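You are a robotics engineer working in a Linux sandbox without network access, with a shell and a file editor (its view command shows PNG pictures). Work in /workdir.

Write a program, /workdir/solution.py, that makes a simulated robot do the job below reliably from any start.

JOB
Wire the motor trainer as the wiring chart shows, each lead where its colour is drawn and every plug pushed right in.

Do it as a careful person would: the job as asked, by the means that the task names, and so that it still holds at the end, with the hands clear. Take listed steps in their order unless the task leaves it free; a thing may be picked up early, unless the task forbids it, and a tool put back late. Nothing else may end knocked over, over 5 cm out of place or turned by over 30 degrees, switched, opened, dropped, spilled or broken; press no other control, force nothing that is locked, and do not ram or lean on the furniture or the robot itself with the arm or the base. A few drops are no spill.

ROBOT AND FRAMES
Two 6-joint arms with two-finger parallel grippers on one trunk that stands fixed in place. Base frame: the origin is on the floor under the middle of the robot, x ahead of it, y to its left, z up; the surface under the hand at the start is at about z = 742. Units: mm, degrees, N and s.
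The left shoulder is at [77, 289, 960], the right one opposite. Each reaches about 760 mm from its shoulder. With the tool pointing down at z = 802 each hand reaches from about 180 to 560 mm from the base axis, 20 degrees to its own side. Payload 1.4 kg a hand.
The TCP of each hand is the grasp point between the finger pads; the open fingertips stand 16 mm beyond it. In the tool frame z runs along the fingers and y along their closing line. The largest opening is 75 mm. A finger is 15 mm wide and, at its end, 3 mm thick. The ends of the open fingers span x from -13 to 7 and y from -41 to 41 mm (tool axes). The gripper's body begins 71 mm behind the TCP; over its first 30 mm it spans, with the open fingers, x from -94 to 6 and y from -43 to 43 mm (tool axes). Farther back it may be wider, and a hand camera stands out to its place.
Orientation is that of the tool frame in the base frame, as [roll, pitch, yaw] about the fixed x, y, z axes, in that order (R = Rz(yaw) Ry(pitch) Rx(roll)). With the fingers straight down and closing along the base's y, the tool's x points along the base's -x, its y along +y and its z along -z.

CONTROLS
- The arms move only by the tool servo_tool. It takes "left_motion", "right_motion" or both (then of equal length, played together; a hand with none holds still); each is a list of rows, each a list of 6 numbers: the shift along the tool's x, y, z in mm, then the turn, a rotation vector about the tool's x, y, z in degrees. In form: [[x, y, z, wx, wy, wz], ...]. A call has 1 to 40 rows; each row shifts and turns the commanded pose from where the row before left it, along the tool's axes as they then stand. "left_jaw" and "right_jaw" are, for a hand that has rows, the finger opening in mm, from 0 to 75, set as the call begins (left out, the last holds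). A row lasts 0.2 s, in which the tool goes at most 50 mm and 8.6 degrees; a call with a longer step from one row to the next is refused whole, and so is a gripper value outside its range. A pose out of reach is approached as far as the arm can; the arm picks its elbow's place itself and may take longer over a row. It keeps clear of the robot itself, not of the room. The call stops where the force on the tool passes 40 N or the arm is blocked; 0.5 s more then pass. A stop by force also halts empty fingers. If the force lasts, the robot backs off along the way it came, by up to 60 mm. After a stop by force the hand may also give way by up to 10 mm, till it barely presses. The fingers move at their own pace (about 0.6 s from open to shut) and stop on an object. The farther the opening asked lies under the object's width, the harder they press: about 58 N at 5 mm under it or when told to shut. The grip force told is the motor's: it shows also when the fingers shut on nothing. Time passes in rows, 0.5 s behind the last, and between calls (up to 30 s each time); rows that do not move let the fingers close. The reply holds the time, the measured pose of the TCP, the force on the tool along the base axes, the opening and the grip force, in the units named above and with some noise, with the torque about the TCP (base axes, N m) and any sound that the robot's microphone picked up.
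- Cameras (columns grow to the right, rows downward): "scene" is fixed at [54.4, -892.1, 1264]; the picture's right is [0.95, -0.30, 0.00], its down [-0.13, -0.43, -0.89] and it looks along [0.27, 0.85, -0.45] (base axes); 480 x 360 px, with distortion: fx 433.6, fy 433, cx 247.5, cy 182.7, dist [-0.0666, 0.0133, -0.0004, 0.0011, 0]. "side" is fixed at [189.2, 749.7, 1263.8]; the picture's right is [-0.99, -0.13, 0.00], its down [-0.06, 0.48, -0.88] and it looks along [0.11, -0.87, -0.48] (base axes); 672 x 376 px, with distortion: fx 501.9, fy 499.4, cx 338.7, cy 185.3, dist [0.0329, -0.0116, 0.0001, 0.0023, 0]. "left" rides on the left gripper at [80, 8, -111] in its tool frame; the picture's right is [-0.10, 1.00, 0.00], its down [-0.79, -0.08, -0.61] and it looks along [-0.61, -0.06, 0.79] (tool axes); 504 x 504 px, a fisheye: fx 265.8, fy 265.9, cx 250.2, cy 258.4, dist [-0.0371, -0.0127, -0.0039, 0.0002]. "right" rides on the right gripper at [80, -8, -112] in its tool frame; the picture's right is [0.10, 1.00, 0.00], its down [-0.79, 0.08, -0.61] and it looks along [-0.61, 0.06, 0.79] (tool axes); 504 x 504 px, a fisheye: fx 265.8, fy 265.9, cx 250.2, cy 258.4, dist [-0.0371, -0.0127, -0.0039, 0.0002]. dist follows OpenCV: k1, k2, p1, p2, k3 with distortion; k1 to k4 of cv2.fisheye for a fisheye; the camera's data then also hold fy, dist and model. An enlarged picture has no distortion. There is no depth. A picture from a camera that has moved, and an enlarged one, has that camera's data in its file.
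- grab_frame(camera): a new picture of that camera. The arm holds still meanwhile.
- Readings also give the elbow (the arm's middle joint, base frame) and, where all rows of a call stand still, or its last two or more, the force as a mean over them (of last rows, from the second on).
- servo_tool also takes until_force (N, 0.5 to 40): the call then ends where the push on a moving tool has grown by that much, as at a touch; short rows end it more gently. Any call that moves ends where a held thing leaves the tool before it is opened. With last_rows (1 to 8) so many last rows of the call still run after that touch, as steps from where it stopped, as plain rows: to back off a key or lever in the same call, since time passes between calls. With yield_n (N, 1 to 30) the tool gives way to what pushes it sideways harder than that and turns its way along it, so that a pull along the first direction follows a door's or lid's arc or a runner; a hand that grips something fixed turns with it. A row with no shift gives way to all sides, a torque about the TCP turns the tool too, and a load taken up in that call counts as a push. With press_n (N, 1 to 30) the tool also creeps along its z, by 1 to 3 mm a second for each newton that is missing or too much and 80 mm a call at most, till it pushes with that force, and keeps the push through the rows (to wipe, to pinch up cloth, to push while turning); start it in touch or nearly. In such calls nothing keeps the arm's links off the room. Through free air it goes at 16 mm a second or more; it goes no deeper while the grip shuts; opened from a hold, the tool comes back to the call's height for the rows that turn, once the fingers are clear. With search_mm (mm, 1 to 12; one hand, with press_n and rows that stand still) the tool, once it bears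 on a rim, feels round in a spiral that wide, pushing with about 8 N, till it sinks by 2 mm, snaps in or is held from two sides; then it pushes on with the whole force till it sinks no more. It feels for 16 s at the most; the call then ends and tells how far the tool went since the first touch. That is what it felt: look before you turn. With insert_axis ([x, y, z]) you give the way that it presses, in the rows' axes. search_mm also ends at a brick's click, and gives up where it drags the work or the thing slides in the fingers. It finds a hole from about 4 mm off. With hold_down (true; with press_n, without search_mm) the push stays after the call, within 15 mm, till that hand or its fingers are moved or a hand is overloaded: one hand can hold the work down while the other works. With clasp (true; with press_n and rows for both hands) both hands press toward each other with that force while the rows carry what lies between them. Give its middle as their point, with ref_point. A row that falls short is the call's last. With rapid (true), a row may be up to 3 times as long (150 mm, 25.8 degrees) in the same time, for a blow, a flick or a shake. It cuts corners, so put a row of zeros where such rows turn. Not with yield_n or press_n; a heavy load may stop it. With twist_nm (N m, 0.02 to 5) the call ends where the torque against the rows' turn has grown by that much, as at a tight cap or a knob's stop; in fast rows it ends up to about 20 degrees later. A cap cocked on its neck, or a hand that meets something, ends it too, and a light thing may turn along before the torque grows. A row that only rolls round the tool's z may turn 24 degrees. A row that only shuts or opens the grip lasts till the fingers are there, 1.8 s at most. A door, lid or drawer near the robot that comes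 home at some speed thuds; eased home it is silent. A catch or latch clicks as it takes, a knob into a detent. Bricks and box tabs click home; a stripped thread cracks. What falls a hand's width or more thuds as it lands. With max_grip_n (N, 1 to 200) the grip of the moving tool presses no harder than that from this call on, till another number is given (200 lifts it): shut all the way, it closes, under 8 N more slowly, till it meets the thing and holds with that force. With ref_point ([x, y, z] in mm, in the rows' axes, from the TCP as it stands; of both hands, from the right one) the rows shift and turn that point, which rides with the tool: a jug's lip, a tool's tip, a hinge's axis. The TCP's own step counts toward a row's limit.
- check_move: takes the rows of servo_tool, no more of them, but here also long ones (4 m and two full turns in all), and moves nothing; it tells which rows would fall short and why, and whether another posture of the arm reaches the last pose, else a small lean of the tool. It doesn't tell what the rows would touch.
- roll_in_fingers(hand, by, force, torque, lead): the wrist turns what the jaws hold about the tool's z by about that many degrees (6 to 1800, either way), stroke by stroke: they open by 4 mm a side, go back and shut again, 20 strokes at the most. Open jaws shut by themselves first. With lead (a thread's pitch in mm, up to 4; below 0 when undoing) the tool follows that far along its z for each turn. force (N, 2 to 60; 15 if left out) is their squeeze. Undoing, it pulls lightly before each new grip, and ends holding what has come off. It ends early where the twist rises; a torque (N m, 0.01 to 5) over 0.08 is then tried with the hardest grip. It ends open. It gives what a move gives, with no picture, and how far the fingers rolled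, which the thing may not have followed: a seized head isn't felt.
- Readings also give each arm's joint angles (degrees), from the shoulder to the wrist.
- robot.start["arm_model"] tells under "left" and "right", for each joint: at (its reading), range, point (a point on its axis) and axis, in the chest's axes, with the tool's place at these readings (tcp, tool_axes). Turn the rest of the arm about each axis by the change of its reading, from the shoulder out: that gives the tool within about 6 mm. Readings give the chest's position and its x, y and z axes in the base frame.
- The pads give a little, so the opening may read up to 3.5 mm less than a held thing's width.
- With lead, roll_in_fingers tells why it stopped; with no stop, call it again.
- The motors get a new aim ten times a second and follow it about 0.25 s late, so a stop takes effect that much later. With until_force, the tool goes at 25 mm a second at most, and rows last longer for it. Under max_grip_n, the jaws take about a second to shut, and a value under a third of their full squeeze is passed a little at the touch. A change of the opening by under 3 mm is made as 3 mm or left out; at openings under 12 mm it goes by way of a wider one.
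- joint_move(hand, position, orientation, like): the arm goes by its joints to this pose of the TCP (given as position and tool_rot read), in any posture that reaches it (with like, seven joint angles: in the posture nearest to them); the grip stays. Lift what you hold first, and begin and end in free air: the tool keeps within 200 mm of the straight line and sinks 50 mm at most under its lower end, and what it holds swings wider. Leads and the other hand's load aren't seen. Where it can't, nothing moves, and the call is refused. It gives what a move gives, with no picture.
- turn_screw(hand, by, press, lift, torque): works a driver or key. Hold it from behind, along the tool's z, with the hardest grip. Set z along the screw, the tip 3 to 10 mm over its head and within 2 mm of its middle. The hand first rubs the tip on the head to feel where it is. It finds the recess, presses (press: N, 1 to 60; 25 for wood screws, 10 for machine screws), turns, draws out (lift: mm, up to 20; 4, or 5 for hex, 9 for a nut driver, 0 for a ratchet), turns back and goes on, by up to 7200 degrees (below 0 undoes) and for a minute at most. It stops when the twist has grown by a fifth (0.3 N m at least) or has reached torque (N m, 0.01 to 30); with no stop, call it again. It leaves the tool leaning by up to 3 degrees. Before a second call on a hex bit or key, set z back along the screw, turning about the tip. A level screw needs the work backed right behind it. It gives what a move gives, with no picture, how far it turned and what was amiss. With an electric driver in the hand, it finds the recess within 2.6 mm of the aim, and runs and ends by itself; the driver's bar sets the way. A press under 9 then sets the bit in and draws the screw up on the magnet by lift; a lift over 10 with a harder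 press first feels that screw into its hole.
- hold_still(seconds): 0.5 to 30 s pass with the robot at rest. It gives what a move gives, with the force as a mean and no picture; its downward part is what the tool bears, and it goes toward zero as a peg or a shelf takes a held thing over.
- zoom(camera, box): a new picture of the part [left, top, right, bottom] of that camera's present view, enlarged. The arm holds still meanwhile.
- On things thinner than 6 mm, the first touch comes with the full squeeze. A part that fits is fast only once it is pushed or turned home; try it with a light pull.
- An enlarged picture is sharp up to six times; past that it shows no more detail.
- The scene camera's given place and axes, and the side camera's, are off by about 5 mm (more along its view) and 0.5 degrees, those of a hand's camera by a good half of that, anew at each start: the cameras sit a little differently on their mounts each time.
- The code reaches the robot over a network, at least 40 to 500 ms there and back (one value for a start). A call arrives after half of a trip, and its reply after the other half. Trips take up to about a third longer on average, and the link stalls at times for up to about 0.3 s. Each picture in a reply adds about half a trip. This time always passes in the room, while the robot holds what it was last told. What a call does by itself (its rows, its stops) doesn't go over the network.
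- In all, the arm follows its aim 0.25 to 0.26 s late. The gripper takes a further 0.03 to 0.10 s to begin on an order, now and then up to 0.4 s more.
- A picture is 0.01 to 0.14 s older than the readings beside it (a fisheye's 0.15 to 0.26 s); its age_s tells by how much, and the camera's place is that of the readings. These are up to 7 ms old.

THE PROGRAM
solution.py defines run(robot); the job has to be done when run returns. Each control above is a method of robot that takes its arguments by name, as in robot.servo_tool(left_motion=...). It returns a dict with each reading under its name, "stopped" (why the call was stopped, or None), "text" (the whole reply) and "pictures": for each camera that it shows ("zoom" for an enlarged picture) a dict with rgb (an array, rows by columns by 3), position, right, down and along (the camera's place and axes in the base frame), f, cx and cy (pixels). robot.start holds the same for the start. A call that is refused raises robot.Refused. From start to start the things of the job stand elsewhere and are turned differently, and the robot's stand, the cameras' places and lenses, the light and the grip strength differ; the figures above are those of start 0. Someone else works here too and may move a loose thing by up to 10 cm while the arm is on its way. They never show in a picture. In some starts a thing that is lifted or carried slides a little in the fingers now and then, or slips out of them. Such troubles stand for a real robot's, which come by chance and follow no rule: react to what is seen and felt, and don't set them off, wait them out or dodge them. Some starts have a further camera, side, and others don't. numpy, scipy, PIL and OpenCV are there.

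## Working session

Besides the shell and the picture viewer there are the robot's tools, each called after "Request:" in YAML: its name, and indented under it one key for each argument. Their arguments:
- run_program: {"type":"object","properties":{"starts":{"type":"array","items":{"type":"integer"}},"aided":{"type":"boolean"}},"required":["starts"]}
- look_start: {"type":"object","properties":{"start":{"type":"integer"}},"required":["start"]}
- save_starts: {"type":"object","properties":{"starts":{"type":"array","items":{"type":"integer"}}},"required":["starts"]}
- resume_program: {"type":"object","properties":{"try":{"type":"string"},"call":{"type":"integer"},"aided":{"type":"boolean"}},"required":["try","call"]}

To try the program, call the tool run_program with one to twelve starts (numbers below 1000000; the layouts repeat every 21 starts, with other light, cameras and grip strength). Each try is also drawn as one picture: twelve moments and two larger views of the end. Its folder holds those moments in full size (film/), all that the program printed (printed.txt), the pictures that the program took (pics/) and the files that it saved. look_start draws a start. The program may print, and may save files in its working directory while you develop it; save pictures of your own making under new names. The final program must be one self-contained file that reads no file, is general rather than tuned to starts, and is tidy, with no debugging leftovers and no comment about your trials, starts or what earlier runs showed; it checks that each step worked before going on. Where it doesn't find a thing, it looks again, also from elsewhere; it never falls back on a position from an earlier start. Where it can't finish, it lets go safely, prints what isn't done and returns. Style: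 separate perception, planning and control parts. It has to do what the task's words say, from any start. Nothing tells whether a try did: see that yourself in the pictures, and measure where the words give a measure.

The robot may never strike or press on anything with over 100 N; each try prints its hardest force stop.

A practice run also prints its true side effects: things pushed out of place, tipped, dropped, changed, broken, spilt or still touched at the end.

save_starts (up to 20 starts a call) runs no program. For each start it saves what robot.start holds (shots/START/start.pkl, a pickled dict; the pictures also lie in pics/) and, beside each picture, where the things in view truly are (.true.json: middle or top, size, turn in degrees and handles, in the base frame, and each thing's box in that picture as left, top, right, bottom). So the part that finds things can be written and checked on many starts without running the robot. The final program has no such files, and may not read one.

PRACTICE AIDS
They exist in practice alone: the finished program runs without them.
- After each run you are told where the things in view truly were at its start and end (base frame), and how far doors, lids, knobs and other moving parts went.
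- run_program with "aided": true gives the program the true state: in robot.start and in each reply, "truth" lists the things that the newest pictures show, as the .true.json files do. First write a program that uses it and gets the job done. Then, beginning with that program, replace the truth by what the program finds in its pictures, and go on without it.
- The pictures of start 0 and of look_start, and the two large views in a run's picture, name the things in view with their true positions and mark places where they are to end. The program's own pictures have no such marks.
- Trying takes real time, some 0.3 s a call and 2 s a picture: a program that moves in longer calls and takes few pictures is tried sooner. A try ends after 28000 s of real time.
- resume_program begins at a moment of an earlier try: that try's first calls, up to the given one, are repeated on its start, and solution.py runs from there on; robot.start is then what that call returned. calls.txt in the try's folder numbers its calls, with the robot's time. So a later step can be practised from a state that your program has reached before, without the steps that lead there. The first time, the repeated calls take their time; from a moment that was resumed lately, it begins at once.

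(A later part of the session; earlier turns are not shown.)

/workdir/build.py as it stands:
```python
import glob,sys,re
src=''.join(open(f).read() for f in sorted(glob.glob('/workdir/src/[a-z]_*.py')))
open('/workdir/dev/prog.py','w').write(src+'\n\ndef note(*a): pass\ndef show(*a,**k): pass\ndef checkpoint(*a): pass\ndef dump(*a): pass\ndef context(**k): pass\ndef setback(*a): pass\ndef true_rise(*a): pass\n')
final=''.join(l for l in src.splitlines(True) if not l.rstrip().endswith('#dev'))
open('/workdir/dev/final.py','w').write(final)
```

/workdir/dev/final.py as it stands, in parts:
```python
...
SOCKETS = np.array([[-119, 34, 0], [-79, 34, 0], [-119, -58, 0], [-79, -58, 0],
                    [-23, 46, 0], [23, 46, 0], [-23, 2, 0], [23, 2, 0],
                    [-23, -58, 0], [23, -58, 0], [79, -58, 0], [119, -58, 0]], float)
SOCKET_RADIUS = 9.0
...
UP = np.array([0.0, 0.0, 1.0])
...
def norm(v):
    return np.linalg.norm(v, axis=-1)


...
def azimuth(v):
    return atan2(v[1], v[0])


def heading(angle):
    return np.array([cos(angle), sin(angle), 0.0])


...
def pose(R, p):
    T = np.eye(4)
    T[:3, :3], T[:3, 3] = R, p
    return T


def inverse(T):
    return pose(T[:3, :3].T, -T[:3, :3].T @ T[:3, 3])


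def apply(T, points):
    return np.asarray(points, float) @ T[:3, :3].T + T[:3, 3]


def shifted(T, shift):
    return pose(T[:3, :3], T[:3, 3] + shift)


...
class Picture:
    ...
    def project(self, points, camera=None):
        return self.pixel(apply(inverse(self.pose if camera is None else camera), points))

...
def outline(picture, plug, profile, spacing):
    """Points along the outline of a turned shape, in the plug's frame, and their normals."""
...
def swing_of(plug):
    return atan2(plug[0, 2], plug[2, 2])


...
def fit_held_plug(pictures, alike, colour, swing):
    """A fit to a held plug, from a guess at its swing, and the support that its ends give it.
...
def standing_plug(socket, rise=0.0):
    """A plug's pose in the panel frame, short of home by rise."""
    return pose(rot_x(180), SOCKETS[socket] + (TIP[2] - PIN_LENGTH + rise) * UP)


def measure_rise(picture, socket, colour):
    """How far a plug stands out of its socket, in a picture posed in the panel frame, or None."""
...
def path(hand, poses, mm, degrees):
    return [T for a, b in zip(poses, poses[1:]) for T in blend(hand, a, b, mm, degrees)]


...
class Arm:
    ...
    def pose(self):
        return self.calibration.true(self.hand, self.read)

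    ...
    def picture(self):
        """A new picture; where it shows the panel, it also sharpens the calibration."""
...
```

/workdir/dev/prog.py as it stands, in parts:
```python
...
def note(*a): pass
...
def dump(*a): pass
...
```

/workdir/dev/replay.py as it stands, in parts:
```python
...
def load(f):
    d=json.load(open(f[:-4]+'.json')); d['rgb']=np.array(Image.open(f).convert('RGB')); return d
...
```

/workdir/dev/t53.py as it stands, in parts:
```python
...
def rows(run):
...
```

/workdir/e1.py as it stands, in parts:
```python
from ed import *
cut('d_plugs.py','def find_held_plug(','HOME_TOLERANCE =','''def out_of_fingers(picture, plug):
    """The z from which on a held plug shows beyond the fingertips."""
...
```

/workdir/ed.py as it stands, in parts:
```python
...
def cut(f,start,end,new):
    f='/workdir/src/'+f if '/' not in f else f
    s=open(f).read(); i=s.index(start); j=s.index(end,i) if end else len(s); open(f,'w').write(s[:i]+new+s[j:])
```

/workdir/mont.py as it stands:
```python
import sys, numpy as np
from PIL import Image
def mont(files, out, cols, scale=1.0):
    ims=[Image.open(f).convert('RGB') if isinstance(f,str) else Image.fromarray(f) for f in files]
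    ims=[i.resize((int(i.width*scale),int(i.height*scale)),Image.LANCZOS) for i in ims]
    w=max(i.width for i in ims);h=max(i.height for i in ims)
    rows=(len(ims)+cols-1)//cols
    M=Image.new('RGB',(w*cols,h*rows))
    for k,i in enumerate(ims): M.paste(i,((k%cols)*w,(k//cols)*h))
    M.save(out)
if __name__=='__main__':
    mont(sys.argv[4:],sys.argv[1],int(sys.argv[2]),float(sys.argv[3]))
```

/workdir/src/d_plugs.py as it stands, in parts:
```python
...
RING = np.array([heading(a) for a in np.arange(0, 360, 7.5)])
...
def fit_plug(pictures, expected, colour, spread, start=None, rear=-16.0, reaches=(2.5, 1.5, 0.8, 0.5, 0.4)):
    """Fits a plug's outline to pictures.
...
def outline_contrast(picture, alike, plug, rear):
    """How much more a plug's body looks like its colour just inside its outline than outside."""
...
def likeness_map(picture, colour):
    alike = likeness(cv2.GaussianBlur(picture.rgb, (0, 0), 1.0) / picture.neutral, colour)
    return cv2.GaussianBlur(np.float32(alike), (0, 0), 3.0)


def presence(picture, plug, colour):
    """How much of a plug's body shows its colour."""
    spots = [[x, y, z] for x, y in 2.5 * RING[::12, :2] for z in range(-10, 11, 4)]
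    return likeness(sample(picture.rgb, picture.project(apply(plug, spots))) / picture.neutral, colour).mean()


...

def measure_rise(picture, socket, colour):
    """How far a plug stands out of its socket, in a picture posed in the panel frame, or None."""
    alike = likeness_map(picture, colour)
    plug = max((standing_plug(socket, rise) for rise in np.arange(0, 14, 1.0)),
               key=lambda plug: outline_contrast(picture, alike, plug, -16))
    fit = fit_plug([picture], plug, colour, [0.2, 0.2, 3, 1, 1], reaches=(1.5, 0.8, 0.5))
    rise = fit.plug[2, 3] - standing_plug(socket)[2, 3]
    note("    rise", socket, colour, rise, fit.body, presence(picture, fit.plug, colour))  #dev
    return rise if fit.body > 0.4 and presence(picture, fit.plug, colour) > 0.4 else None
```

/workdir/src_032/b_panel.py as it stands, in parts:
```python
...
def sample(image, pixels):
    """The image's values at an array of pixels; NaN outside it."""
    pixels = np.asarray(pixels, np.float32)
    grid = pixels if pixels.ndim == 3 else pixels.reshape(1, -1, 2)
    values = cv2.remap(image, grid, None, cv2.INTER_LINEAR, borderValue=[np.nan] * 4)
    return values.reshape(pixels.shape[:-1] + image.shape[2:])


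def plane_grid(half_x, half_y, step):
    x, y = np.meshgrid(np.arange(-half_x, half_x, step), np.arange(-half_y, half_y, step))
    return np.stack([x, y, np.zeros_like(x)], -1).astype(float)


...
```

View /workdir/v/a.png

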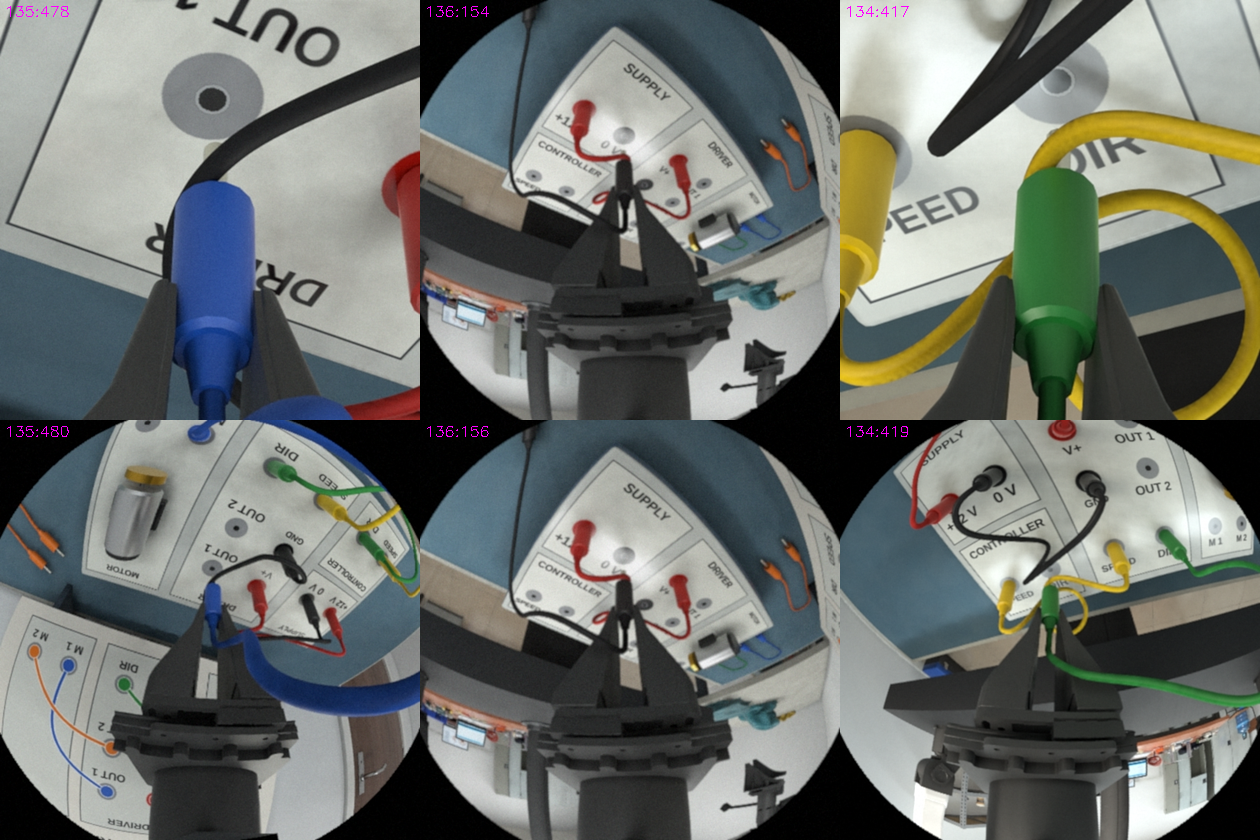

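```bash
cd /workdir; cat > dev/t62.py <<'E'
import sys,glob,pickle,os
sys.path.insert(0,'/workdir/dev'); import prog; from prog import *
L=[]
prog.show=lambda *a:None; prog.note=lambda *a:L.append(a)
out=[]
for f,s,c,T in pickle.load(open('dev/rises.pkl','rb')):
    d=pickle.load(open(f,'rb')); p=d['pic']; p.rgb=np.float32(p.rgb)
    try: r=measure_rise(p,s,c)
    except Exception as e: continue
    out.append((f,s,c,T,L[-1][3],L[-1][4],L[-1][5]))
pickle.dump(out,open('dev/rises2.pkl','wb'))
A=np.array([o[3:] for o in out])
for lo,hi in((0.4,0.5),(0.5,0.6),(0.6,0.7),(0.7,0.8),(0.8,1.01)):
    m=(A[:,2]>=lo)&(A[:,2]<hi)&(A[:,3]>0.4)
    for nm,k in(('home',A[:,0]==0),('proud',A[:,0]>=2)):
        r=A[m&k,1]; print(lo,nm,len(r),np.histogram(r,[-9,-2,-1,0,0.5,1,1.5,2,2.5,3,4,5,20])[0])
E
python3 dev/t62.py
```

```text
0.4 home 11 [0 1 4 0 1 2 0 1 0 0 0 2]
0.4 proud 1 [0 0 0 0 0 0 0 0 1 0 0 0]
0.5 home 45 [ 0  2 12  8  8  0  3  2  0  2  0  8]
0.5 proud 3 [0 0 0 0 0 0 0 1 0 0 0 2]
0.6 home 49 [ 0  0 22 14  4  4  1  2  1  0  0  1]
0.6 proud 8 [0 0 0 0 0 0 0 1 3 2 1 1]
0.7 home 120 [ 1  5 56 31 13  4  5  2  1  2  0  0]
0.7 proud 15 [0 0 0 0 0 1 0 0 5 8 1 0]
0.8 home 334 [  4  15 134 109  38  12  10   5   6   1   0   0]
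0.8 proud 17 [0 0 0 0 0 1 0 3 7 4 1 1]
```

```bash
cd /workdir; cat > dev/t63.py <<'E'
import sys,glob,pickle,os
sys.path.insert(0,'/workdir/dev'); sys.path.insert(0,'/workdir'); import prog; from prog import *
from mont import mont
out=pickle.load(open('dev/rises2.pkl','rb'))
sel=[o for o in out if o[3]==0 and o[4]>1.5 and o[5]>0.55 and o[6]>0.4][::2][:20]
ims=[]
for f,s,c,T,r,b,pr in sel:
    d=pickle.load(open(f,'rb')); p=d['pic']; im=p.rgb.copy()
    for u in p.project(SOCKETS[s]+9*RING): cv2.circle(im,tuple(np.int32(u)),2,(255,0,255),-1)
    pts=outline(p,standing_plug(s),BODY_PROFILE,8)[0]
    for u in p.project(apply(standing_plug(s),pts)): cv2.circle(im,tuple(np.int32(u)),2,(0,255,255),-1)
    im=cv2.resize(im,(300,300),interpolation=cv2.INTER_AREA); cv2.putText(im,'%s:%s %.1f %.2f'%(f.split('start')[1][:3],f[-13:-9],r,b),(4,16),0,0.55,(255,0,255),2); ims.append(im)
mont(ims,'v/a.png',5)
E
python3 dev/t63.py
```

```text
(no output)
```

View /workdir/v/a.png

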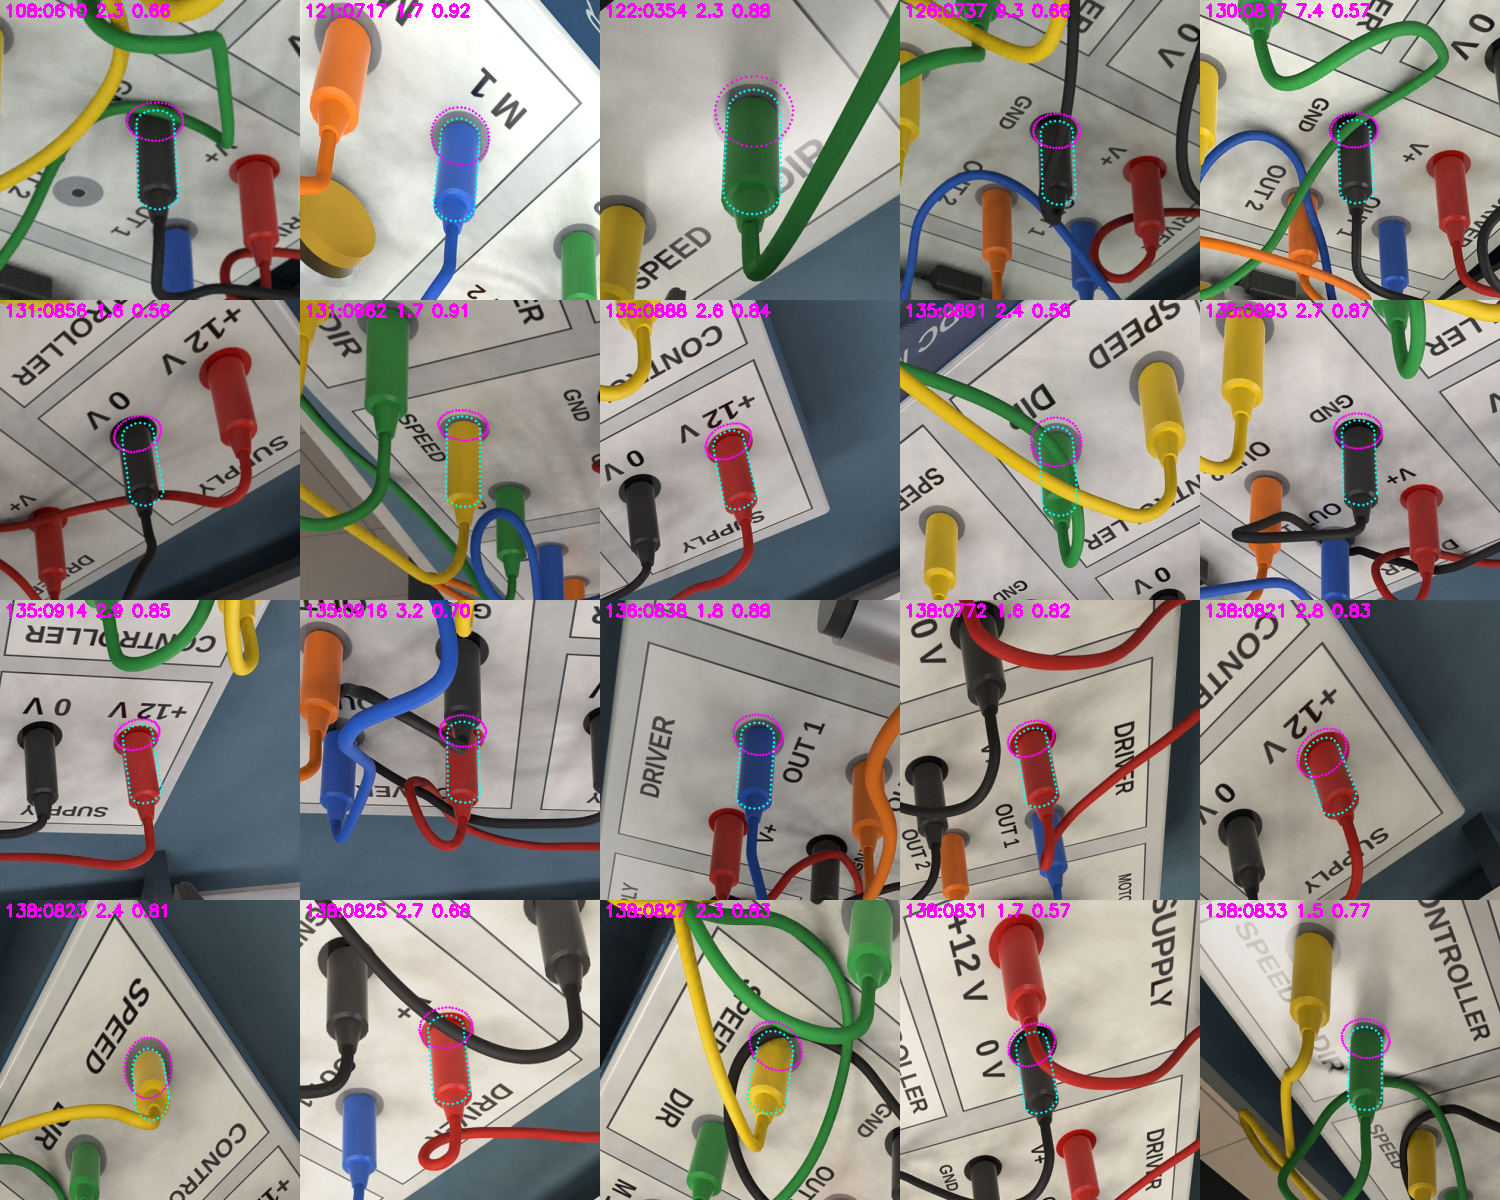

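```bash
cd /workdir; grep -n "def plane_grid" -A6 src/b_panel.py; grep -n "def sample" -A10 src/b_panel.py; cat > /tmp/e.py <<'E'
from ed import *
cut('d_plugs.py','def measure_rise',None,'''def ring_offset(picture, socket):
    """How far from its place a socket's ring shows, beside the plug that stands in it."""
    rays = RING[RING @ heading(azimuth(picture.pose[:3, 3] - SOCKETS[socket])) > -0.6]
    shifts, smooth = plane_grid(3, 3, 0.25).reshape(-1, 3), cv2.GaussianBlur(picture.rgb, (0, 0), 1.2)
    inside, outside = (sample(smooth, picture.project(SOCKETS[socket] + shifts[:, None] + radius * rays)).sum(-1)
                       for radius in (SOCKET_RADIUS - 0.35, SOCKET_RADIUS + 0.35))
    darker = np.nan_to_num(np.tanh((outside - inside) / (outside + 1) / 0.2)).mean(1)
    return shifts[np.argmax(darker - norm(shifts) / 60)]


def measure_rise(picture, socket, colour):
    """How far a plug stands out of its socket, in a picture posed in the panel frame, or None."""
    alike, home = likeness_map(picture, colour), shifted(standing_plug(socket), ring_offset(picture, socket))
    plug = max((shifted(home, rise * UP) for rise in np.arange(0, 14, 1.0)),
               key=lambda plug: outline_contrast(picture, alike, plug, -16))
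    fit = min((fit_plug([picture], start, colour, [0.2, 0.2, 3, 1, 1], reaches=(1.5, 0.8, 0.5)) for start in (home, plug)),
              key=lambda fit: (fit.plug[2, 3] - home[2, 3]) / 100 - fit.body)
    rise = fit.plug[2, 3] - home[2, 3]
    note("    rise", socket, colour, rise, fit.body, presence(picture, fit.plug, colour))  #dev
    return rise if fit.body > 0.55 and presence(picture, fit.plug, colour) > 0.4 else None
''')
E
PYTHONPATH=/workdir python3 /tmp/e.py; python3 build.py; python3 dev/t62.py
```

```text
63:def plane_grid(half_x, half_y, step):
64-    x, y = np.meshgrid(np.arange(-half_x, half_x, step), np.arange(-half_y, half_y, step))
65-    return np.stack([x, y, np.zeros_like(x)], -1).astype(float)
66-
67-
68-def peak_offset(values, best):
69-    """Refines each row's best index by a parabola through its neighbours."""
55:def sample(image, pixels):
56-    """The image's values at an array of pixels; NaN outside it."""
57-    pixels = np.asarray(pixels, np.float32)
58-    grid = pixels if pixels.ndim == 3 else pixels.reshape(1, -1, 2)
59-    values = cv2.remap(image, grid, None, cv2.INTER_LINEAR, borderValue=[np.nan] * 4)
60-    return values.reshape(pixels.shape[:-1] + image.shape[2:])
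61-
62-
63-def plane_grid(half_x, half_y, step):
64-    x, y = np.meshgrid(np.arange(-half_x, half_x, step), np.arange(-half_y, half_y, step))
65-    return np.stack([x, y, np.zeros_like(x)], -1).astype(float)
0.4 home 9 [0 1 1 3 3 0 0 0 0 1 0 0]
0.4 proud 1 [0 0 0 0 0 0 0 0 1 0 0 0]
0.5 home 17 [0 0 4 8 5 0 0 0 0 0 0 0]
0.5 proud 2 [0 0 0 0 0 0 0 0 0 1 0 1]
0.6 home 58 [ 0  2 20 27  5  3  1  0  0  0  0  0]
0.6 proud 5 [0 0 0 0 0 0 0 1 1 3 0 0]
0.7 home 127 [ 0  2 35 65 20  3  1  1  0  0  0  0]
0.7 proud 18 [0 0 0 0 0 1 1 2 5 7 1 1]
0.8 home 362 [  0   0  93 216  50   3   0   0   0   0   0   0]
0.8 proud 18 [0 0 0 0 0 0 1 0 6 9 0 2]
```

```bash
cd /workdir; ./lg 036_start144 | grep -vE "desc|ends| held|scan|pitches|grey|track|fix|chi| tip | line|lean|loose" | awk '$1>30 && $1<420' | grep -vE "fits [a-z]* \[\]" | sed -E 's/ \{.*//; s/push ([0-9.]+) lag (-?[0-9.]+).*/p\1 l\2/' | cut -c1-110 | awk '{ if ($2 ~ /^p[0-9]/) printf "%s ", $3; else print }' | head -90
```

```text
 34 fits red [(([400., 254., 749.]), -107, -1, 0.91), (([359., 265., 754.]), -105, 27, 0.87)]
 34 grasp left [359.3 264.8 753.8] jaw 28.0 swing -44.83 cost 1.12 facing -105.28
 37 hover [1.6 1.7 0.2 2.1 -6.8 0. ] 0.77 0.71
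 41 down [-0.2 -0. -1.5] [0. 0.8 0.2]
 43 shut [-1. -0.5 -2.9] 10.6 51.9
 44 == picked red t=96
 44 PIVOT -44.83 to 20 [-180.1 -0. 41. ]
l-8.81 l-0.39 l-0.35 l0.8  56 holds -12.76 for 18.72 facing 30.44 [-0.2 -0.3 -18.4] sure 0.47
 59 holds -10.64 for 18.72 facing -89.54 [-5. -0.1 -4.2] sure 0.52
 59 PIVOT -45.0 to 20 [-180.1 20. 41. ]
l-7.93 l-0.19 l-0.85 l-0.11  71 holds -25.77 for 20.18 facing 30.46 [-0.9 -0.3 -17.8] sure 0.43
 74 holds -14.1 for 20.18 facing -89.54 [-1.5 0.1 -17.3] sure 0.56
 74 PIVOT -45.0 to 20 [-180.1 20. 41. ]
l-8.17 l-0.1 l0.58 l-0.52  86 holds -10.02 for 20.83 facing 30.44 [-4.8 -0.2 -7.1] sure 0.48
 89 holds -6.37 for 20.83 facing -89.58 [-4.6 0.3 -0.8] sure 0.47
 89 PIVOT -45.0 to 20 [-180.1 20. 41. ]
l-8.85 l-0.25 l0.55 l-0.55  101 holds 27.51 for 20.88 facing 30.42 [-7.4 -0.7 6.3] sure 0.2
 104 holds -17.51 for 20.88 facing -89.58 [0.2 -0. -6. ] sure 0.35
 104 PIVOT -45.0 to 20 [-180.1 20. 41. ]
l-8.61 l0.22 l0.79 l-0.16  116 holds -4.47 for 20.25 facing 30.41 [-7.5 -0. 7.6] sure 0.48
 119 holds -5.11 for 20.25 facing -89.6 [-4.2 0.4 -2.5] sure 0.45
 119 SETBACK the pin doesn't find its socket
 124 == plug red t=277
 129 fits red [(([369., 247., 751.]), -114, 3, 0.92), (([398., 237., 749.]), -81, 0, 0.97)]
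 129 grasp left [368.9 247.4 750.9] jaw 30.87 swing -51.06 cost 2.11 facing -106.04
 132 hover [-0.4 0.7 -0.3 -0.1 2.2 -0. ] 0.88 0.79
 136 down [-0.3 0.1 -1.5] [0.4 0.3 0.6]
 138 shut [-1. 0.1 -3. ] 11.2 51.6
 139 == picked red t=310
 139 PIVOT -51.06 to 20 [-180.1 -10. 41. ]
l7.34 l-1.33 l-4.11 l-0.9 l2.51  152 holds 12.06 for 15.98 facing 30.44 [-2.3 0. -5.4] sure 1.0
 152 PIVOT 12.06 to 20 [-179.3 30. 38.6]
l2.88 l1.67 l0.87 l0.47  164 holds 17.08 for 19.24 facing 30.41 [-1.7 -0.4 -5.4] sure 1.0
 164 == present red 0 t=365
 180 rise 0 red -0.52 0.79 0.93
 180 SEATED red 0 snap True rise -0.52 True [('T', 0.0)]
 180 == plug red t=391
 184 fits red [(([437., 228., 756.]), -177, 24, 0.87)]
 184 grasp left [437.5 228.4 755.8] jaw 28.0 swing 84.41 cost 2.62 facing 3.48
 187 hover [2.7 -0.4 0. -3.5 -6.4 -0. ] 0.89 1.0
 191 down [0.2 0.4 -2.8] [0.7 0.5 1.3]
 193 shut [-0.8 -0.1 -4.5] 11.0 52.2
 194 == picked red t=416
 194 PIVOT 84.41 to 32 [-173.6 -23.9 43.2]
l-6.81 l-0.98 l0.51 l-0.17  206 holds 1.58 for 31.73 facing 11.72 [2. 0.4 -11. ] sure 0.42
 209 holds 1.49 for 31.73 facing -18.31 [1.6 0.6 -10.1] sure 0.41
 212 holds 9.27 for 31.73 facing -48.33 [-8.9 0.5 3. ] sure 0.5
 212 SETBACK the plug can't be made out in the fingers
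 217 == plug red t=461
 221 fits red [(([463., 209., 751.]), 167, -6, 0.88)]
 221 grasp left [463.1 208.7 750.6] jaw 28.0 swing 95.79 cost 4.75 facing -12.87
 224 hover [-1.2 2. -1. 2.8 0.5 0. ] 0.11 0.25
 227 hover [-0.2 0.9 -0.1 -1.5 0.2 -0. ] 0.1 0.5
 230 hover [0. 2.2 -0. 2.3 -0.3 0. ] 0.12 0.35
 234 down [1.3 -0.1 -1.1] [0.6 0.5 0.4]
 236 shut [0.3 -0.2 -3.3] 11.0 52.3
 237 == picked red t=490
 237 PIVOT 95.79 to 32 [-173.6 -13.9 43.2]
l2.54 l-0.22 l0.31 l2.28  249 holds 28.31 for 35.65 facing 1.63 [-2.2 0.2 -10. ] sure 1.0
 249 == present red 4 t=515
 265 rise 4 red 0.13 0.9 0.92
 265 SEATED red 4 snap True rise 0.13 True [('T', 0.0)]
 265 == plug black t=544
 274 fits black [(([652., 130., 751.]), -79, 14, 0.35), (([638., 140., 752.]), -167, 11, 0.43)]
 279 fits black [(([656., 136., 749.]), 84, 2, 0.47)]
 283 fits black [(([661., 146., 748.]), 85, 2, 0.46), (([660., -12., 747.]), 91, -1, 0.44)]
 293 fits black [(([549., -443., 748.]), 92, -4, 0.22)]
 298 fits black [(([658., 134., 748.]), -87, 3, 0.27)]
 303 fits black [(([543., -439., 748.]), 179, 0, 0.45)]
 307 rise 1 black 4.43 0.1 0.04
 308 rise 6 black 5.43 0.12 0.06
 311 rise 1 black 0.24 0.15 0.33
 312 rise 6 black 5.35 0.14 0.04
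 315 rise 1 black 7.98 0.14 0.0
 316 rise 6 black 9.88 0.16 0.25
 316 REVIEW
 316 == plug black t=645
 324 fits black [(([644., 137., 748.]), 1, -1, 0.4), (([652., 119., 748.]), -112, -1, 0.16)]
 329 fits black [(([657., 142., 749.]), 87, -1, 0.48)]
 333 fits black [(([662., 151., 748.]), 85, 2, 0.47), (([661., -17., 747.]), -93, -4, 0.4)]
 341 fits black [(([526., -434., 749.]), -179, 3, 0.42)]
 345 fits black [(([647., -129., 761.]), -47, 34, 0.47), (([568., -425., 761.]), -37, 37, 0.26)]
 348 fits black [(([666., -197., 767.]), 11, 49, 0.28)]
 359 fits black [(([444., -454., 751.]), -27, 12, 0.37), (([444., -454., 751.]), -27, 12, 0.4), (([472., -439.
 363 rise 1 black 4.61 0.1 0.04
 364 rise 6 black -2.69 0.26 0.18
 367 rise 1 black 0.88 0.17 0.25
 368 rise 6 black 5.01 0.14 0.04
 371 rise 1 black 8.03 0.14 0.0
 372 rise 6 black 9.96 0.21 0.26
```

```bash
cd /workdir; ./hp 4 380 036_start144:33 036_start144:55 036_start144:56 036_start144:59 036_start144:101 036_start144:205 036_start144:206 036_start144:209 036_start144:212 036_start144:128 036_start144:183 036_start144:306
```

```text
(no output)
```

View /workdir/v/a.png

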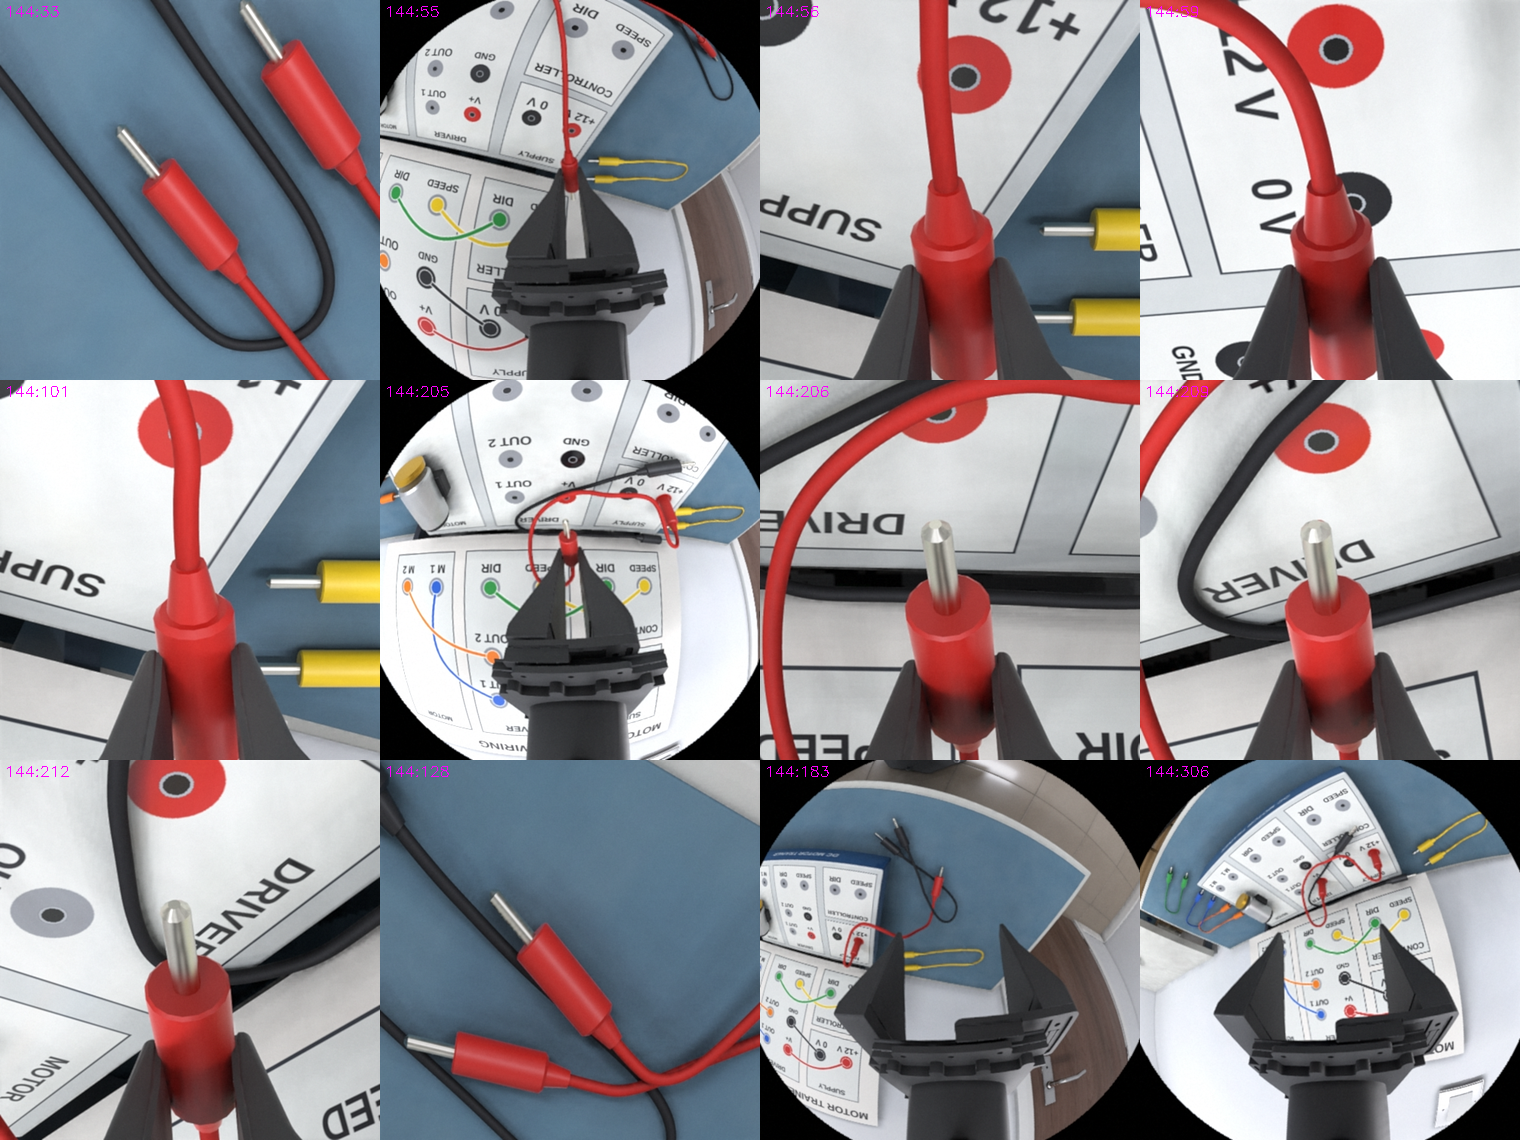

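```bash
cd /workdir; for r in 032 033 034 035 036; do ./gs $r 'h-?[0-9]+/-?[0-9]+\?.* h-?[0-9]+/-?[0-9]+\?' ; done | cut -c1-200; echo; ./gs 036 '!!plug isn|!!isn' | cut -c1-170; cat dev/t53.py | head -30; python3 dev/t53.py 036
```

```text
107@400 gre2 r(307,-167,751 a-149 p17) j28 sw73 c2.7 f31 hv0.92 dz5 gap10.9 P24 h1/30? h52/30? h52/30? !!plug can't be made
107@475 gre2 r(304,-73,754 a-18 p10) j28 sw80 c2.8 f-198 hv0.73 dz-2 gap10.9 P24 h34/26? h34/26? h33/26? S3(-0.84)
108@155 bla1 l(430,185,745 a-95 p4) j28 sw-44 c1.1 f-94 hv0.71 dz1 gap10.8 P16 h14/14? h16/14? h17/14? S1(0.19)
108@480 blu2 r(426,-201,754 a-27 p11) j28 sw-49 c1.2 f-27 hv0.78 dz6 gap10.8 P20 h17/16? h2/16? P20 h11/21 S5(None)
111@307 yel2 l(473,223,754 a11 p8) j28 sw-45 c1.1 f11 hv0.92 dz-2 gap10.9 P20 h22/19? h22/19? S8(0.26)
111@412 gre2 r(359,-208,749 a149 p-4) j28 sw94 c4.6 f-30 hv0.88 dz-2 gap11.2 P20 h35/25? h42/25? h63/25? !!plug can't be made
111@587 ora1 r(525,-231,750 a84 p1) j28 sw-47 c1.1 f84 hv0.91 dz-1 gap10.9 P20 h19/20? h20/20? M M M M M M h20/20? h21/20 S11(0.31)
114@29 red1 l(466,125,752 a-96 p8) j28 sw-45 c1.1 f-96 hv0.93 dz-1 gap10.8 P24 h19/21? h19/21? S0(1.15)
116@241 bla2 l(472,199,750 a40 p12) j28 sw-47 c1.0 f40 hv0.76 dz-1 gap11.2 P24 h-12/23? h17/23 h23/17? M S6(8.86) !!plug isn't between the S6!(1.25)
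116@487 gre2 r(372,-184,751 a-149 p17) j28 sw73 c2.7 f31 hv0.90 dz3 gap11.2 P32 h40/32? h43/32? h42/32? !!plug can't be made
116@727 ora2 r(490,-194,755 a-32 p19) j28 sw-40 c1.0 f-31 hv0.91 dz-2 gap11.2 P24 h16/22? h16/22? h10/22? !!plug can't be made
120@25 red1 l(270,193,748 a-86 p0) j28 sw-47 c1.1 f-85 hv0.90 dz-0 gap10.9 P20 h19/18? h18/18? S0(-0.24)
120@74 red2 l(342,173,753 a171 p12) j28 sw78 c2.8 f-9 hv0.74 dz-2 gap11.2 P20 h14/22? h28/22? S4(0.11)
120@547 gre2 r(253,-198,753 a-154 p8) j33 sw82 c4.7 f41 hv0.80 dz-0 gap11.2 P16 h-6/20? h-7/20? P16 h43/17? h-15/17? P16 h41/17? h10/17? h0/17? !!plug can't be made
120@687 blu1 r(329,-265,750 a81 p3) j28 sw-45 c1.1 f81 hv0.82 dz-2 gap10.9 P16 h15/15? h15/15? h15/15? S10(0.2)
122@374 gre2 r(341,-149,752 a-168 p11) j33 sw78 c4.4 f27 hv0.94 dz1 gap11.2 P20 h-15/23? h-27/23? P20 h-15/23? h-16/23? P20 h-14/24? h-13/24? P20 h-14/24? h-28/24? P20 h-13/25? h-14/25? !!pin doesn't 
123@158 bla2 l(399,142,763 a-145 p40) j34 sw80 c5.5 f4 hv0.90 dz-1 gap11.0 P28 h36/28? h-11/28? P28 h-31/30? h-32/30? P28 h-16/31? h-31/31? P28 h-29/25? h-23/25? P28 h-17/26? h-32/26? !!pin doesn't fi
125@370 gre2 r(303,-286,754 a-147 p24) j28 sw66 c2.6 f33 hv0.95 dz0 gap11.0 P12 h26/13? h16/13? h26/13? S3(-0.14)
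126@25 red1 l(247,168,752 a-106 p9) j28 sw-45 c1.1 f-105 hv0.89 dz-2 gap10.8 P20 h25/19? h25/19? h25/19? S0(0.12)
126@378 gre2 r(306,-241,755 a-157 p24) j34 sw86 c5.4 f45 hv0.82 dz-2 gap10.8 P12 h21/16? h26/16 h20/26 M M M M M M h-15/20? h44/20? S3(-0.1)
131@476 gre2 r(441,-297,763 a-58 p29) j28 sw-43 c1.1 f-58 hv0.93 dz-2 gap10.8 P20 h-12/16? h12/16? h27/16? !!plug can't be made
131@581 gre2 r(435,-217,761 a-41 p20) j30 sw-45 c1.4 f-48 hv0.92 dz1 gap10.8 P20 h36/19? h17/19? S3(-0.04)
131@675 blu2 r(539,-228,755 a-21 p18) j28 sw-42 c1.0 f-20 hv0.92 dz-3 gap10.8 P32 h23/29 P32 h25/33 h20/25? h28/25? S5(0.5)
134@209 yel1 l(453,171,750 a-81 p3) j30 sw-45 c2.2 f-73 hv0.91 dz-1 gap10.9 P20 h25/18? h26/18? S2(-1.15)
137@555 gre2 r(433,-188,757 a-132 p30) j28 sw84 c2.6 f47 hv0.91 dz-3 gap11.0 P28 h29/28? h29/28? h29/28? S3(-0.02)
137@745 ora2 r(507,-306,758 a-38 p20) j28 sw-45 c1.1 f-37 hv0.91 dz-2 gap10.4 P24 h39/23? h42/23? h25/23 S7(0.34)
138@299 gre1 r(234,-259,752 a73 p11) j30 sw-48 c1.4 f80 hv0.96 dz-2 gap10.8 P28 h27/26? h26/26? M M M S9(-1.09)
139@210 yel1 l(558,171,752 a-69 p3) j30 sw-44 c1.5 f-61 hv0.90 dz-1 gap10.8 P20 h23/20? h22/20? h23/20? S2(-0.8)
139@629 ora1 r(525,-288,752 a58 p7) j28 sw-47 c1.1 f57 hv0.93 dz-2 gap10.8 P20 h24/20? h25/20? h23/20? S11(0.19)
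139@693 ora2 r(439,-220,749 a-28 p0) j28 sw-47 c1.9 f-27 hv0.90 dz8 gap10.5 P20 h46/15? h-3/15 P20 h10/24? h17/24 S7(0.1)
144@25 red1 l(359,265,754 a-105 p27) j28 sw-44 c1.1 f-105 hv0.77 dz-2 gap10.6 P20 h-13/19? h-11/19? P20 h-26/20? h-14/20? P20 h-10/21? h-6/21? P20 h28/21? h-18/21? P20 h-4/20? h-5/20? !!pin doesn't fi
144@180 red2 l(437,228,756 a-177 p24) j28 sw84 c2.6 f3 hv0.89 dz-3 gap11.0 P32 h2/32? h1/32? h9/32? !!plug can't be made

126@182 bla2 l(318,108,748 a161 p8) j34 sw79 c8.1 f-4 hv0.84 dz0 gap1.3 !!plug isn't between the
126@655 ora2 r(314,-341,768 a-57 p45) j28 sw-45 c1.3 f-56 hv0.94 dz-2 gap0.0 !!plug isn't between the
127@72 red2 l(235,101,750 a156 p-2) j38 sw84 c11.3 f-54 hv0.87 dz2 gap26.6 !!plug isn't between the
130@69 red2 l(323,137,753 a175 p16) j28 sw86 c2.7 f-5 hv0.74 dz-1 gap0.0 !!plug isn't between the
130@371 gre2 r(310,-307,751 a-148 p1) j28 sw88 c3.0 f32 hv0.91 dz-2 gap10.8 P12 !!plug isn't between the
131@412 gre2 r(501,-209,757 a-130 p25) j30 sw88 c3.1 f57 hv0.83 dz0 gap1.4 !!plug isn't between the
131@427 gre2 r(458,-207,770 a-144 p47) j31 sw81 c3.9 f58 hv0.85 dz-2 gap0.0 !!plug isn't between the h21/20 S9(-0.07)
131@801 ora2 r(524,-223,752 a-28 p2) j30 sw-51 c3.1 f-35 hv0.92 dz2 gap10.8 P24 h24/23 S7(-1.12) S1!(-0.07) !!plug isn't between the !!plug isn't between the S4!(1.18) S4
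133@252 yel2 l(439,223,758 a0 p17) j28 sw-42 c1.0 f0 hv0.93 dz-2 gap10.2 P20 !!plug isn't between the
134@642 ora2 r(294,-314,768 a-31 p45) j28 sw-44 c1.3 f-30 hv0.94 dz-2 gap0.0 !!plug isn't between the
135@625 ora2 r(509,-267,758 a-19 p20) j28 sw-45 c1.1 f-18 hv0.90 dz3 gap10.5 P20 !!plug isn't between the
136@311 yel2 l(371,221,757 a8 p20) j28 sw-46 c1.1 f8 hv0.91 dz-2 gap9.8 P16 !!plug isn't between the
137@184 red2 l(460,230,749 a24 p1) j28 sw-46 c1.1 f24 hv0.78 dz-2 gap11.0 P32 !!plug isn't between the
137@390 yel1 l(635,212,752 a-114 p14) j28 sw-68 c9.6 f-121 hv0.89 dz-2 gap0.0 !!plug isn't between the
138@520 blu2 r(279,-261,769 a81 p48) j28 sw-41 c1.4 f80 hv0.52 hv0.34 hv0.63 dz-2 gap0.0 !!plug isn't between the
138@544 blu2 r(277,-263,756 a65 p24) j28 sw-42 c1.1 f65 hv0.69 dz-2 gap0.3 !!plug isn't between the h27/28 S10(-1.26)
139@507 blu2 r(425,-222,758 a-21 p18) j28 sw-42 c1.0 f-20 hv0.91 dz-2 gap10.5 P20 !!plug isn't between the
139@570 blu2 r(454,-287,764 a-32 p41) j28 sw-43 c1.2 f-32 hv0.93 dz-2 gap0.0 !!plug isn't between the
139@678 ora2 r(439,-221,755 a-26 p19) j28 sw-47 c1.1 f-25 hv0.91 dz-2 gap0.0 !!plug isn't between the
import glob,re,sys,numpy as np
np.set_printoptions(precision=1,suppress=True,linewidth=200)
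N=lambda s:[float(x) for x in re.findall(r'-?\d+\.?\d*',s)]
def rows(run):
  R=[]
  for d in sorted(glob.glob('/workdir/runs/%s*'%run)):
    r=None;pl=''
    for l in open(d+'/log.txt'):
        w=l.split()
        if len(w)<2 or not w[0].isdigit(): continue
        k=w[1]
        if k in('plugs','fits') and '(' in l: pl=l
        if k=='grasp':
            n=N(l.split('grasp')[1]); p=N(pl.split('[',1)[1]); s=5 if 'plugs' in pl else 6
            P=min([p[i:i+5] for i in range(0,len(p),s)],key=lambda q:abs(q[0]-n[0])+abs(q[1]-n[1]))
            r=dict(id='%s@%s'%(d[-3:],w[0]),z=P[2],pitch=P[4],swing=n[4],cost=n[5],hv=[0]*6,gap=np.nan,pin=[np.nan]*3,lost=0,sq=np.nan,loose=np.nan); R.append(r)
        if k in('TURN',) or (k=='==' and w[2] in('plug','draw','review')): r=None
        if r is None: continue
        if k=='hover': r['hv']=N(l)[1:7]
        if k=='shut': r['gap'],r['sq']=N(l)[4:6]; r['shut']=N(l)[1:4]
        if k=='loose' and np.isnan(r['loose']): r['loose']=N(l)[1]
        if k=='holds' and np.isnan(r['pin'][0]) and float(w[-1])>0.6: r['pin']=N(l)[4:7]; r['got']=N(l)[1]-N(l)[2]
        if k=='SETBACK': r['lost']=1 if re.search('between|met some',l) else 0; r=None
        if k=='SEATED': r=None
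  return R
if __name__=='__main__':
  for run in sys.argv[1:]:
    R=rows(run); print(run,len(R))
    for name,f in (('fwd p<12',lambda r:r['swing']<0 and r['pitch']<12),('fwd 12-30',lambda r:r['swing']<0 and 12<=r['pitch']<30),('fwd>30',lambda r:r['swing']<0 and r['pitch']>=30),('back<12',lambda r:r['swing']>0 and r['pitch']<12),('back>12',lambda r:r['swing']>0 and r['pitch']>=12)):
        S=[r for r in R if f(r)]
036 157
 fwd p<12  n 73 lost 1 miss 0 gap [10.8 10.8] pinx [-4.9 -2.9 -0.8] pinz [-12.7  -9.4  -5.6] hvx [-2.7  0.4  2.4] z 750.0
 fwd 12-30 n 41 lost 8 miss 3 gap [10.5 10.8] pinx [-6.1 -3.7 -1.2] pinz [-13.3 -10.1  -1.8] hvx [0.  2.4 3.7] z 756.0
 fwd>30    n 12 lost 4 miss 4 gap [10.8 10.9] pinx [-5.7 -3.9 -1.3] pinz [-9.2 -6.5 -2. ] hvx [-1.1  0.4  2.5] z 764.0
 back<12   n 15 lost 3 miss 1 gap [10.8 10.8] pinx [-1.6  1.   2.7] pinz [-10.5  -9.6  -6.9] hvx [-2.1 -0.8 -0. ] z 750.0
 back>12   n 16 lost 3 miss 3 gap [10.8 10.9] pinx [-0.7  2.4  6.5] pinz [-9.2 -6.9 -2.6] hvx [-2.1 -0.1  2.7] z 755.5
```

```bash
cd /workdir; cat > dev/t64.py <<'E'
import sys; sys.path.insert(0,'dev')
from t53 import *
R=sum([rows(r) for r in sys.argv[1:]],[])
for lo,hi in((8.5,10.25),(10.25,10.55),(10.55,10.75),(10.75,10.85),(10.85,11.05),(11.05,11.5),(11.5,15)):
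    S=[r for r in R if lo<r['gap']<=hi]
    if S: print(lo,hi,len(S),'lost',sum(r['lost'] for r in S),'unseen',sum(np.isnan(r['pin'][0]) and not r['lost'] for r in S),'pinz',np.nanpercentile([r['pin'][2] for r in S],[10,50,90]),'pinx',np.nanpercentile([r['pin'][0] for r in S],[10,50,90]))
for r in R:
    if 8.5<r['gap']<10.65: print(r['id'],r['pitch'],r['swing'],r['gap'],np.array(r['hv'][:3]),np.array(r['shut']),r['loose'],np.array(r['pin']),r['lost'])
E
python3 dev/t64.py 032 033 034 035 036 2>/dev/null
```

```text
(no output)
```

```bash
cd /workdir; python3 dev/t64.py 036 2>&1 | tail -22;  python3 dev/t64.py 032 2>&1 | tail -3
```

```text
numpy/lib/_nanfunctions_impl.py:1406: RuntimeWarning: All-NaN slice encountered
  return _nanquantile_unchecked(
8.5 10.25 2 lost 2 unseen 0 pinz [nan nan nan] pinx [nan nan nan]
10.25 10.55 5 lost 3 unseen 0 pinz [-2.4 -1.1  0.1] pinx [-7.4 -6.8 -6.2]
10.55 10.75 12 lost 0 unseen 1 pinz [-13.2 -11.3  -8.4] pinx [-5.8 -3.3 -0.7]
10.75 10.85 60 lost 1 unseen 0 pinz [-13.3  -9.   -3.9] pinx [-5.2 -2.6  2. ]
10.85 11.05 31 lost 1 unseen 1 pinz [-11.5  -9.   -5.9] pinx [-4.9 -2.5  2.6]
11.05 11.5 35 lost 0 unseen 0 pinz [-11.7  -8.3  -3.2] pinx [-5.7 -3.3  2.1]
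126@338 11.0 -48.73 10.6 [ 2.6  0.8 -2. ] [-0.7 -0.5 -2.2] 11.8 [ -1.7  -0.3 -13.2] 0
126@610 2.0 -45.83 10.6 [ 1.3 -1.4 -1.7] [ 1.3  0.7 -1. ] 11.6 [ -0.7  -0.3 -10.2] 0
126@677 17.0 -42.51 10.6 [2.4 0.6 0.4] [-0.8 -0.9 -3.8] 11.6 [-0.6 -0.4 -8.4] 0
131@787 14.0 -46.31 10.3 [ 0.5  0.3 -1.8] [ 0.7  0.  -2.4] nan [nan nan nan] 1
133@256 17.0 -42.52 10.2 [ 4.  -0.5  0.6] [ 2.2 -1.  -1.9] 11.2 [nan nan nan] 1
133@296 14.0 -46.0 10.6 [ 1.6  0.1 -0.8] [ 0.8 -0.6 -1.9] 11.5 [ -3.7   1.8 -11.6] 0
134@307 19.0 -47.44 10.6 [ 2.4 -1.4  0.6] [-0.1 -0.1 -3.7] 11.8 [ -3.3  -0.2 -11.3] 0
134@664 18.0 -46.8 10.6 [ 3.1  1.1 -1. ] [ 1.  -0.2 -2.1] 11.5 [ -5.8  -0.2 -12.7] 0
135@629 20.0 -45.82 10.5 [ 3.7  1.7 -0.3] [ 0.6 -0.  -2.7] 11.2 [nan nan nan] 1
136@315 20.0 -46.26 9.8 [ 3.5 -2.2 -0.6] [-0.  -1.2 -2.3] 10.8 [nan nan nan] 1
137@749 20.0 -45.7 10.4 [ 3.8  2.7 -0.6] [ 0.4 -1.  -3.3] 11.3 [-6.1 -0.3  0.4] 0
139@511 18.0 -42.44 10.5 [ 3.5  2.1 -0.1] [-0.7 -0.2 -3. ] 11.6 [nan nan nan] 1
139@697 0.0 -47.61 10.5 [ 0.3  2.  -2.1] [ 7.9 -1.2  1.5] 11.6 [-7.6  0.9 -2.7] 0
144@34 27.0 -44.83 10.6 [1.6 1.7 0.2] [-1.  -0.5 -2.9] 11.4 [nan nan nan] 0
121@355 17.0 -30.03 9.2 [ 3.5 -0.1  0.5] [ 5.1  3.6 -0.6] 10.6 [nan nan nan] 1
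123@549 1.0 -46.81 10.6 [ 0.  -0.4 -1.2] [ 1.5  0.  -0.6] 11.5 [ -1.2  -0.2 -10.5] 0
123@607 5.0 -49.05 9.8 [ 0.8  0.3 -0.2] [4.8 2.9 5. ] 10.8 [nan nan nan] 1
```

```bash
cd /workdir; cat > dev/t65.py <<'E'
import sys,glob,pickle,os
sys.path.insert(0,'/workdir/dev'); sys.path.insert(0,'/workdir'); import prog; from prog import *
from mont import mont
prog.show=prog.note=lambda *a:None
cases=[(122,374,0),(122,374,2),(123,158,0),(123,158,2),(120,547,0),(120,547,2),(120,547,4),(144,25,0),(144,25,2),(144,180,0),(111,412,0),(107,400,1),(116,487,0),(116,241,0),(131,476,0),(139,693,0),(108,480,1),(116,727,0)]
ims=[]
for s,c,k in cases:
    F=sorted(f for f in glob.glob('runs/03[2-6]_start%d/fits/d*_held.pkl'%s) if int(f[-13:-9])>c)
    f=F[k]; d=pickle.load(open(f,'rb')); p=d['pic']; im=p.rgb.copy(); p.rgb=np.float32(p.rgb)
    alike=likeness_map(p,d['colour'])
    fits=[fit_held_plug([p],alike,d['colour'],sw) for sw in range(-36,110,16)]
    fit,(tip,rim)=max(fits,key=lambda pr:3*pr[0].body+pr[1].sum()-(apply(inverse(pr[0].plug),PINCH)[0]/10)**2)
    for prof in (BODY_PROFILE,PIN_PROFILE):
        for u in p.project(apply(fit.plug,outline(p,fit.plug,prof,8)[0])): cv2.circle(im,tuple(np.int32(u)),2,(0,255,255),-1)
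    im=cv2.resize(im,(260,260),interpolation=cv2.INTER_AREA); cv2.putText(im,'%d:%s %.0f b%.2f t%.1f r%.1f'%(s,f[-13:-9],swing_of(fit.plug),fit.body,tip,rim),(4,16),0,0.48,(255,0,255),2); ims.append(im)
mont(ims,'v/a.png',6)
E
python3 dev/t65.py
```

```text
(no output)
```

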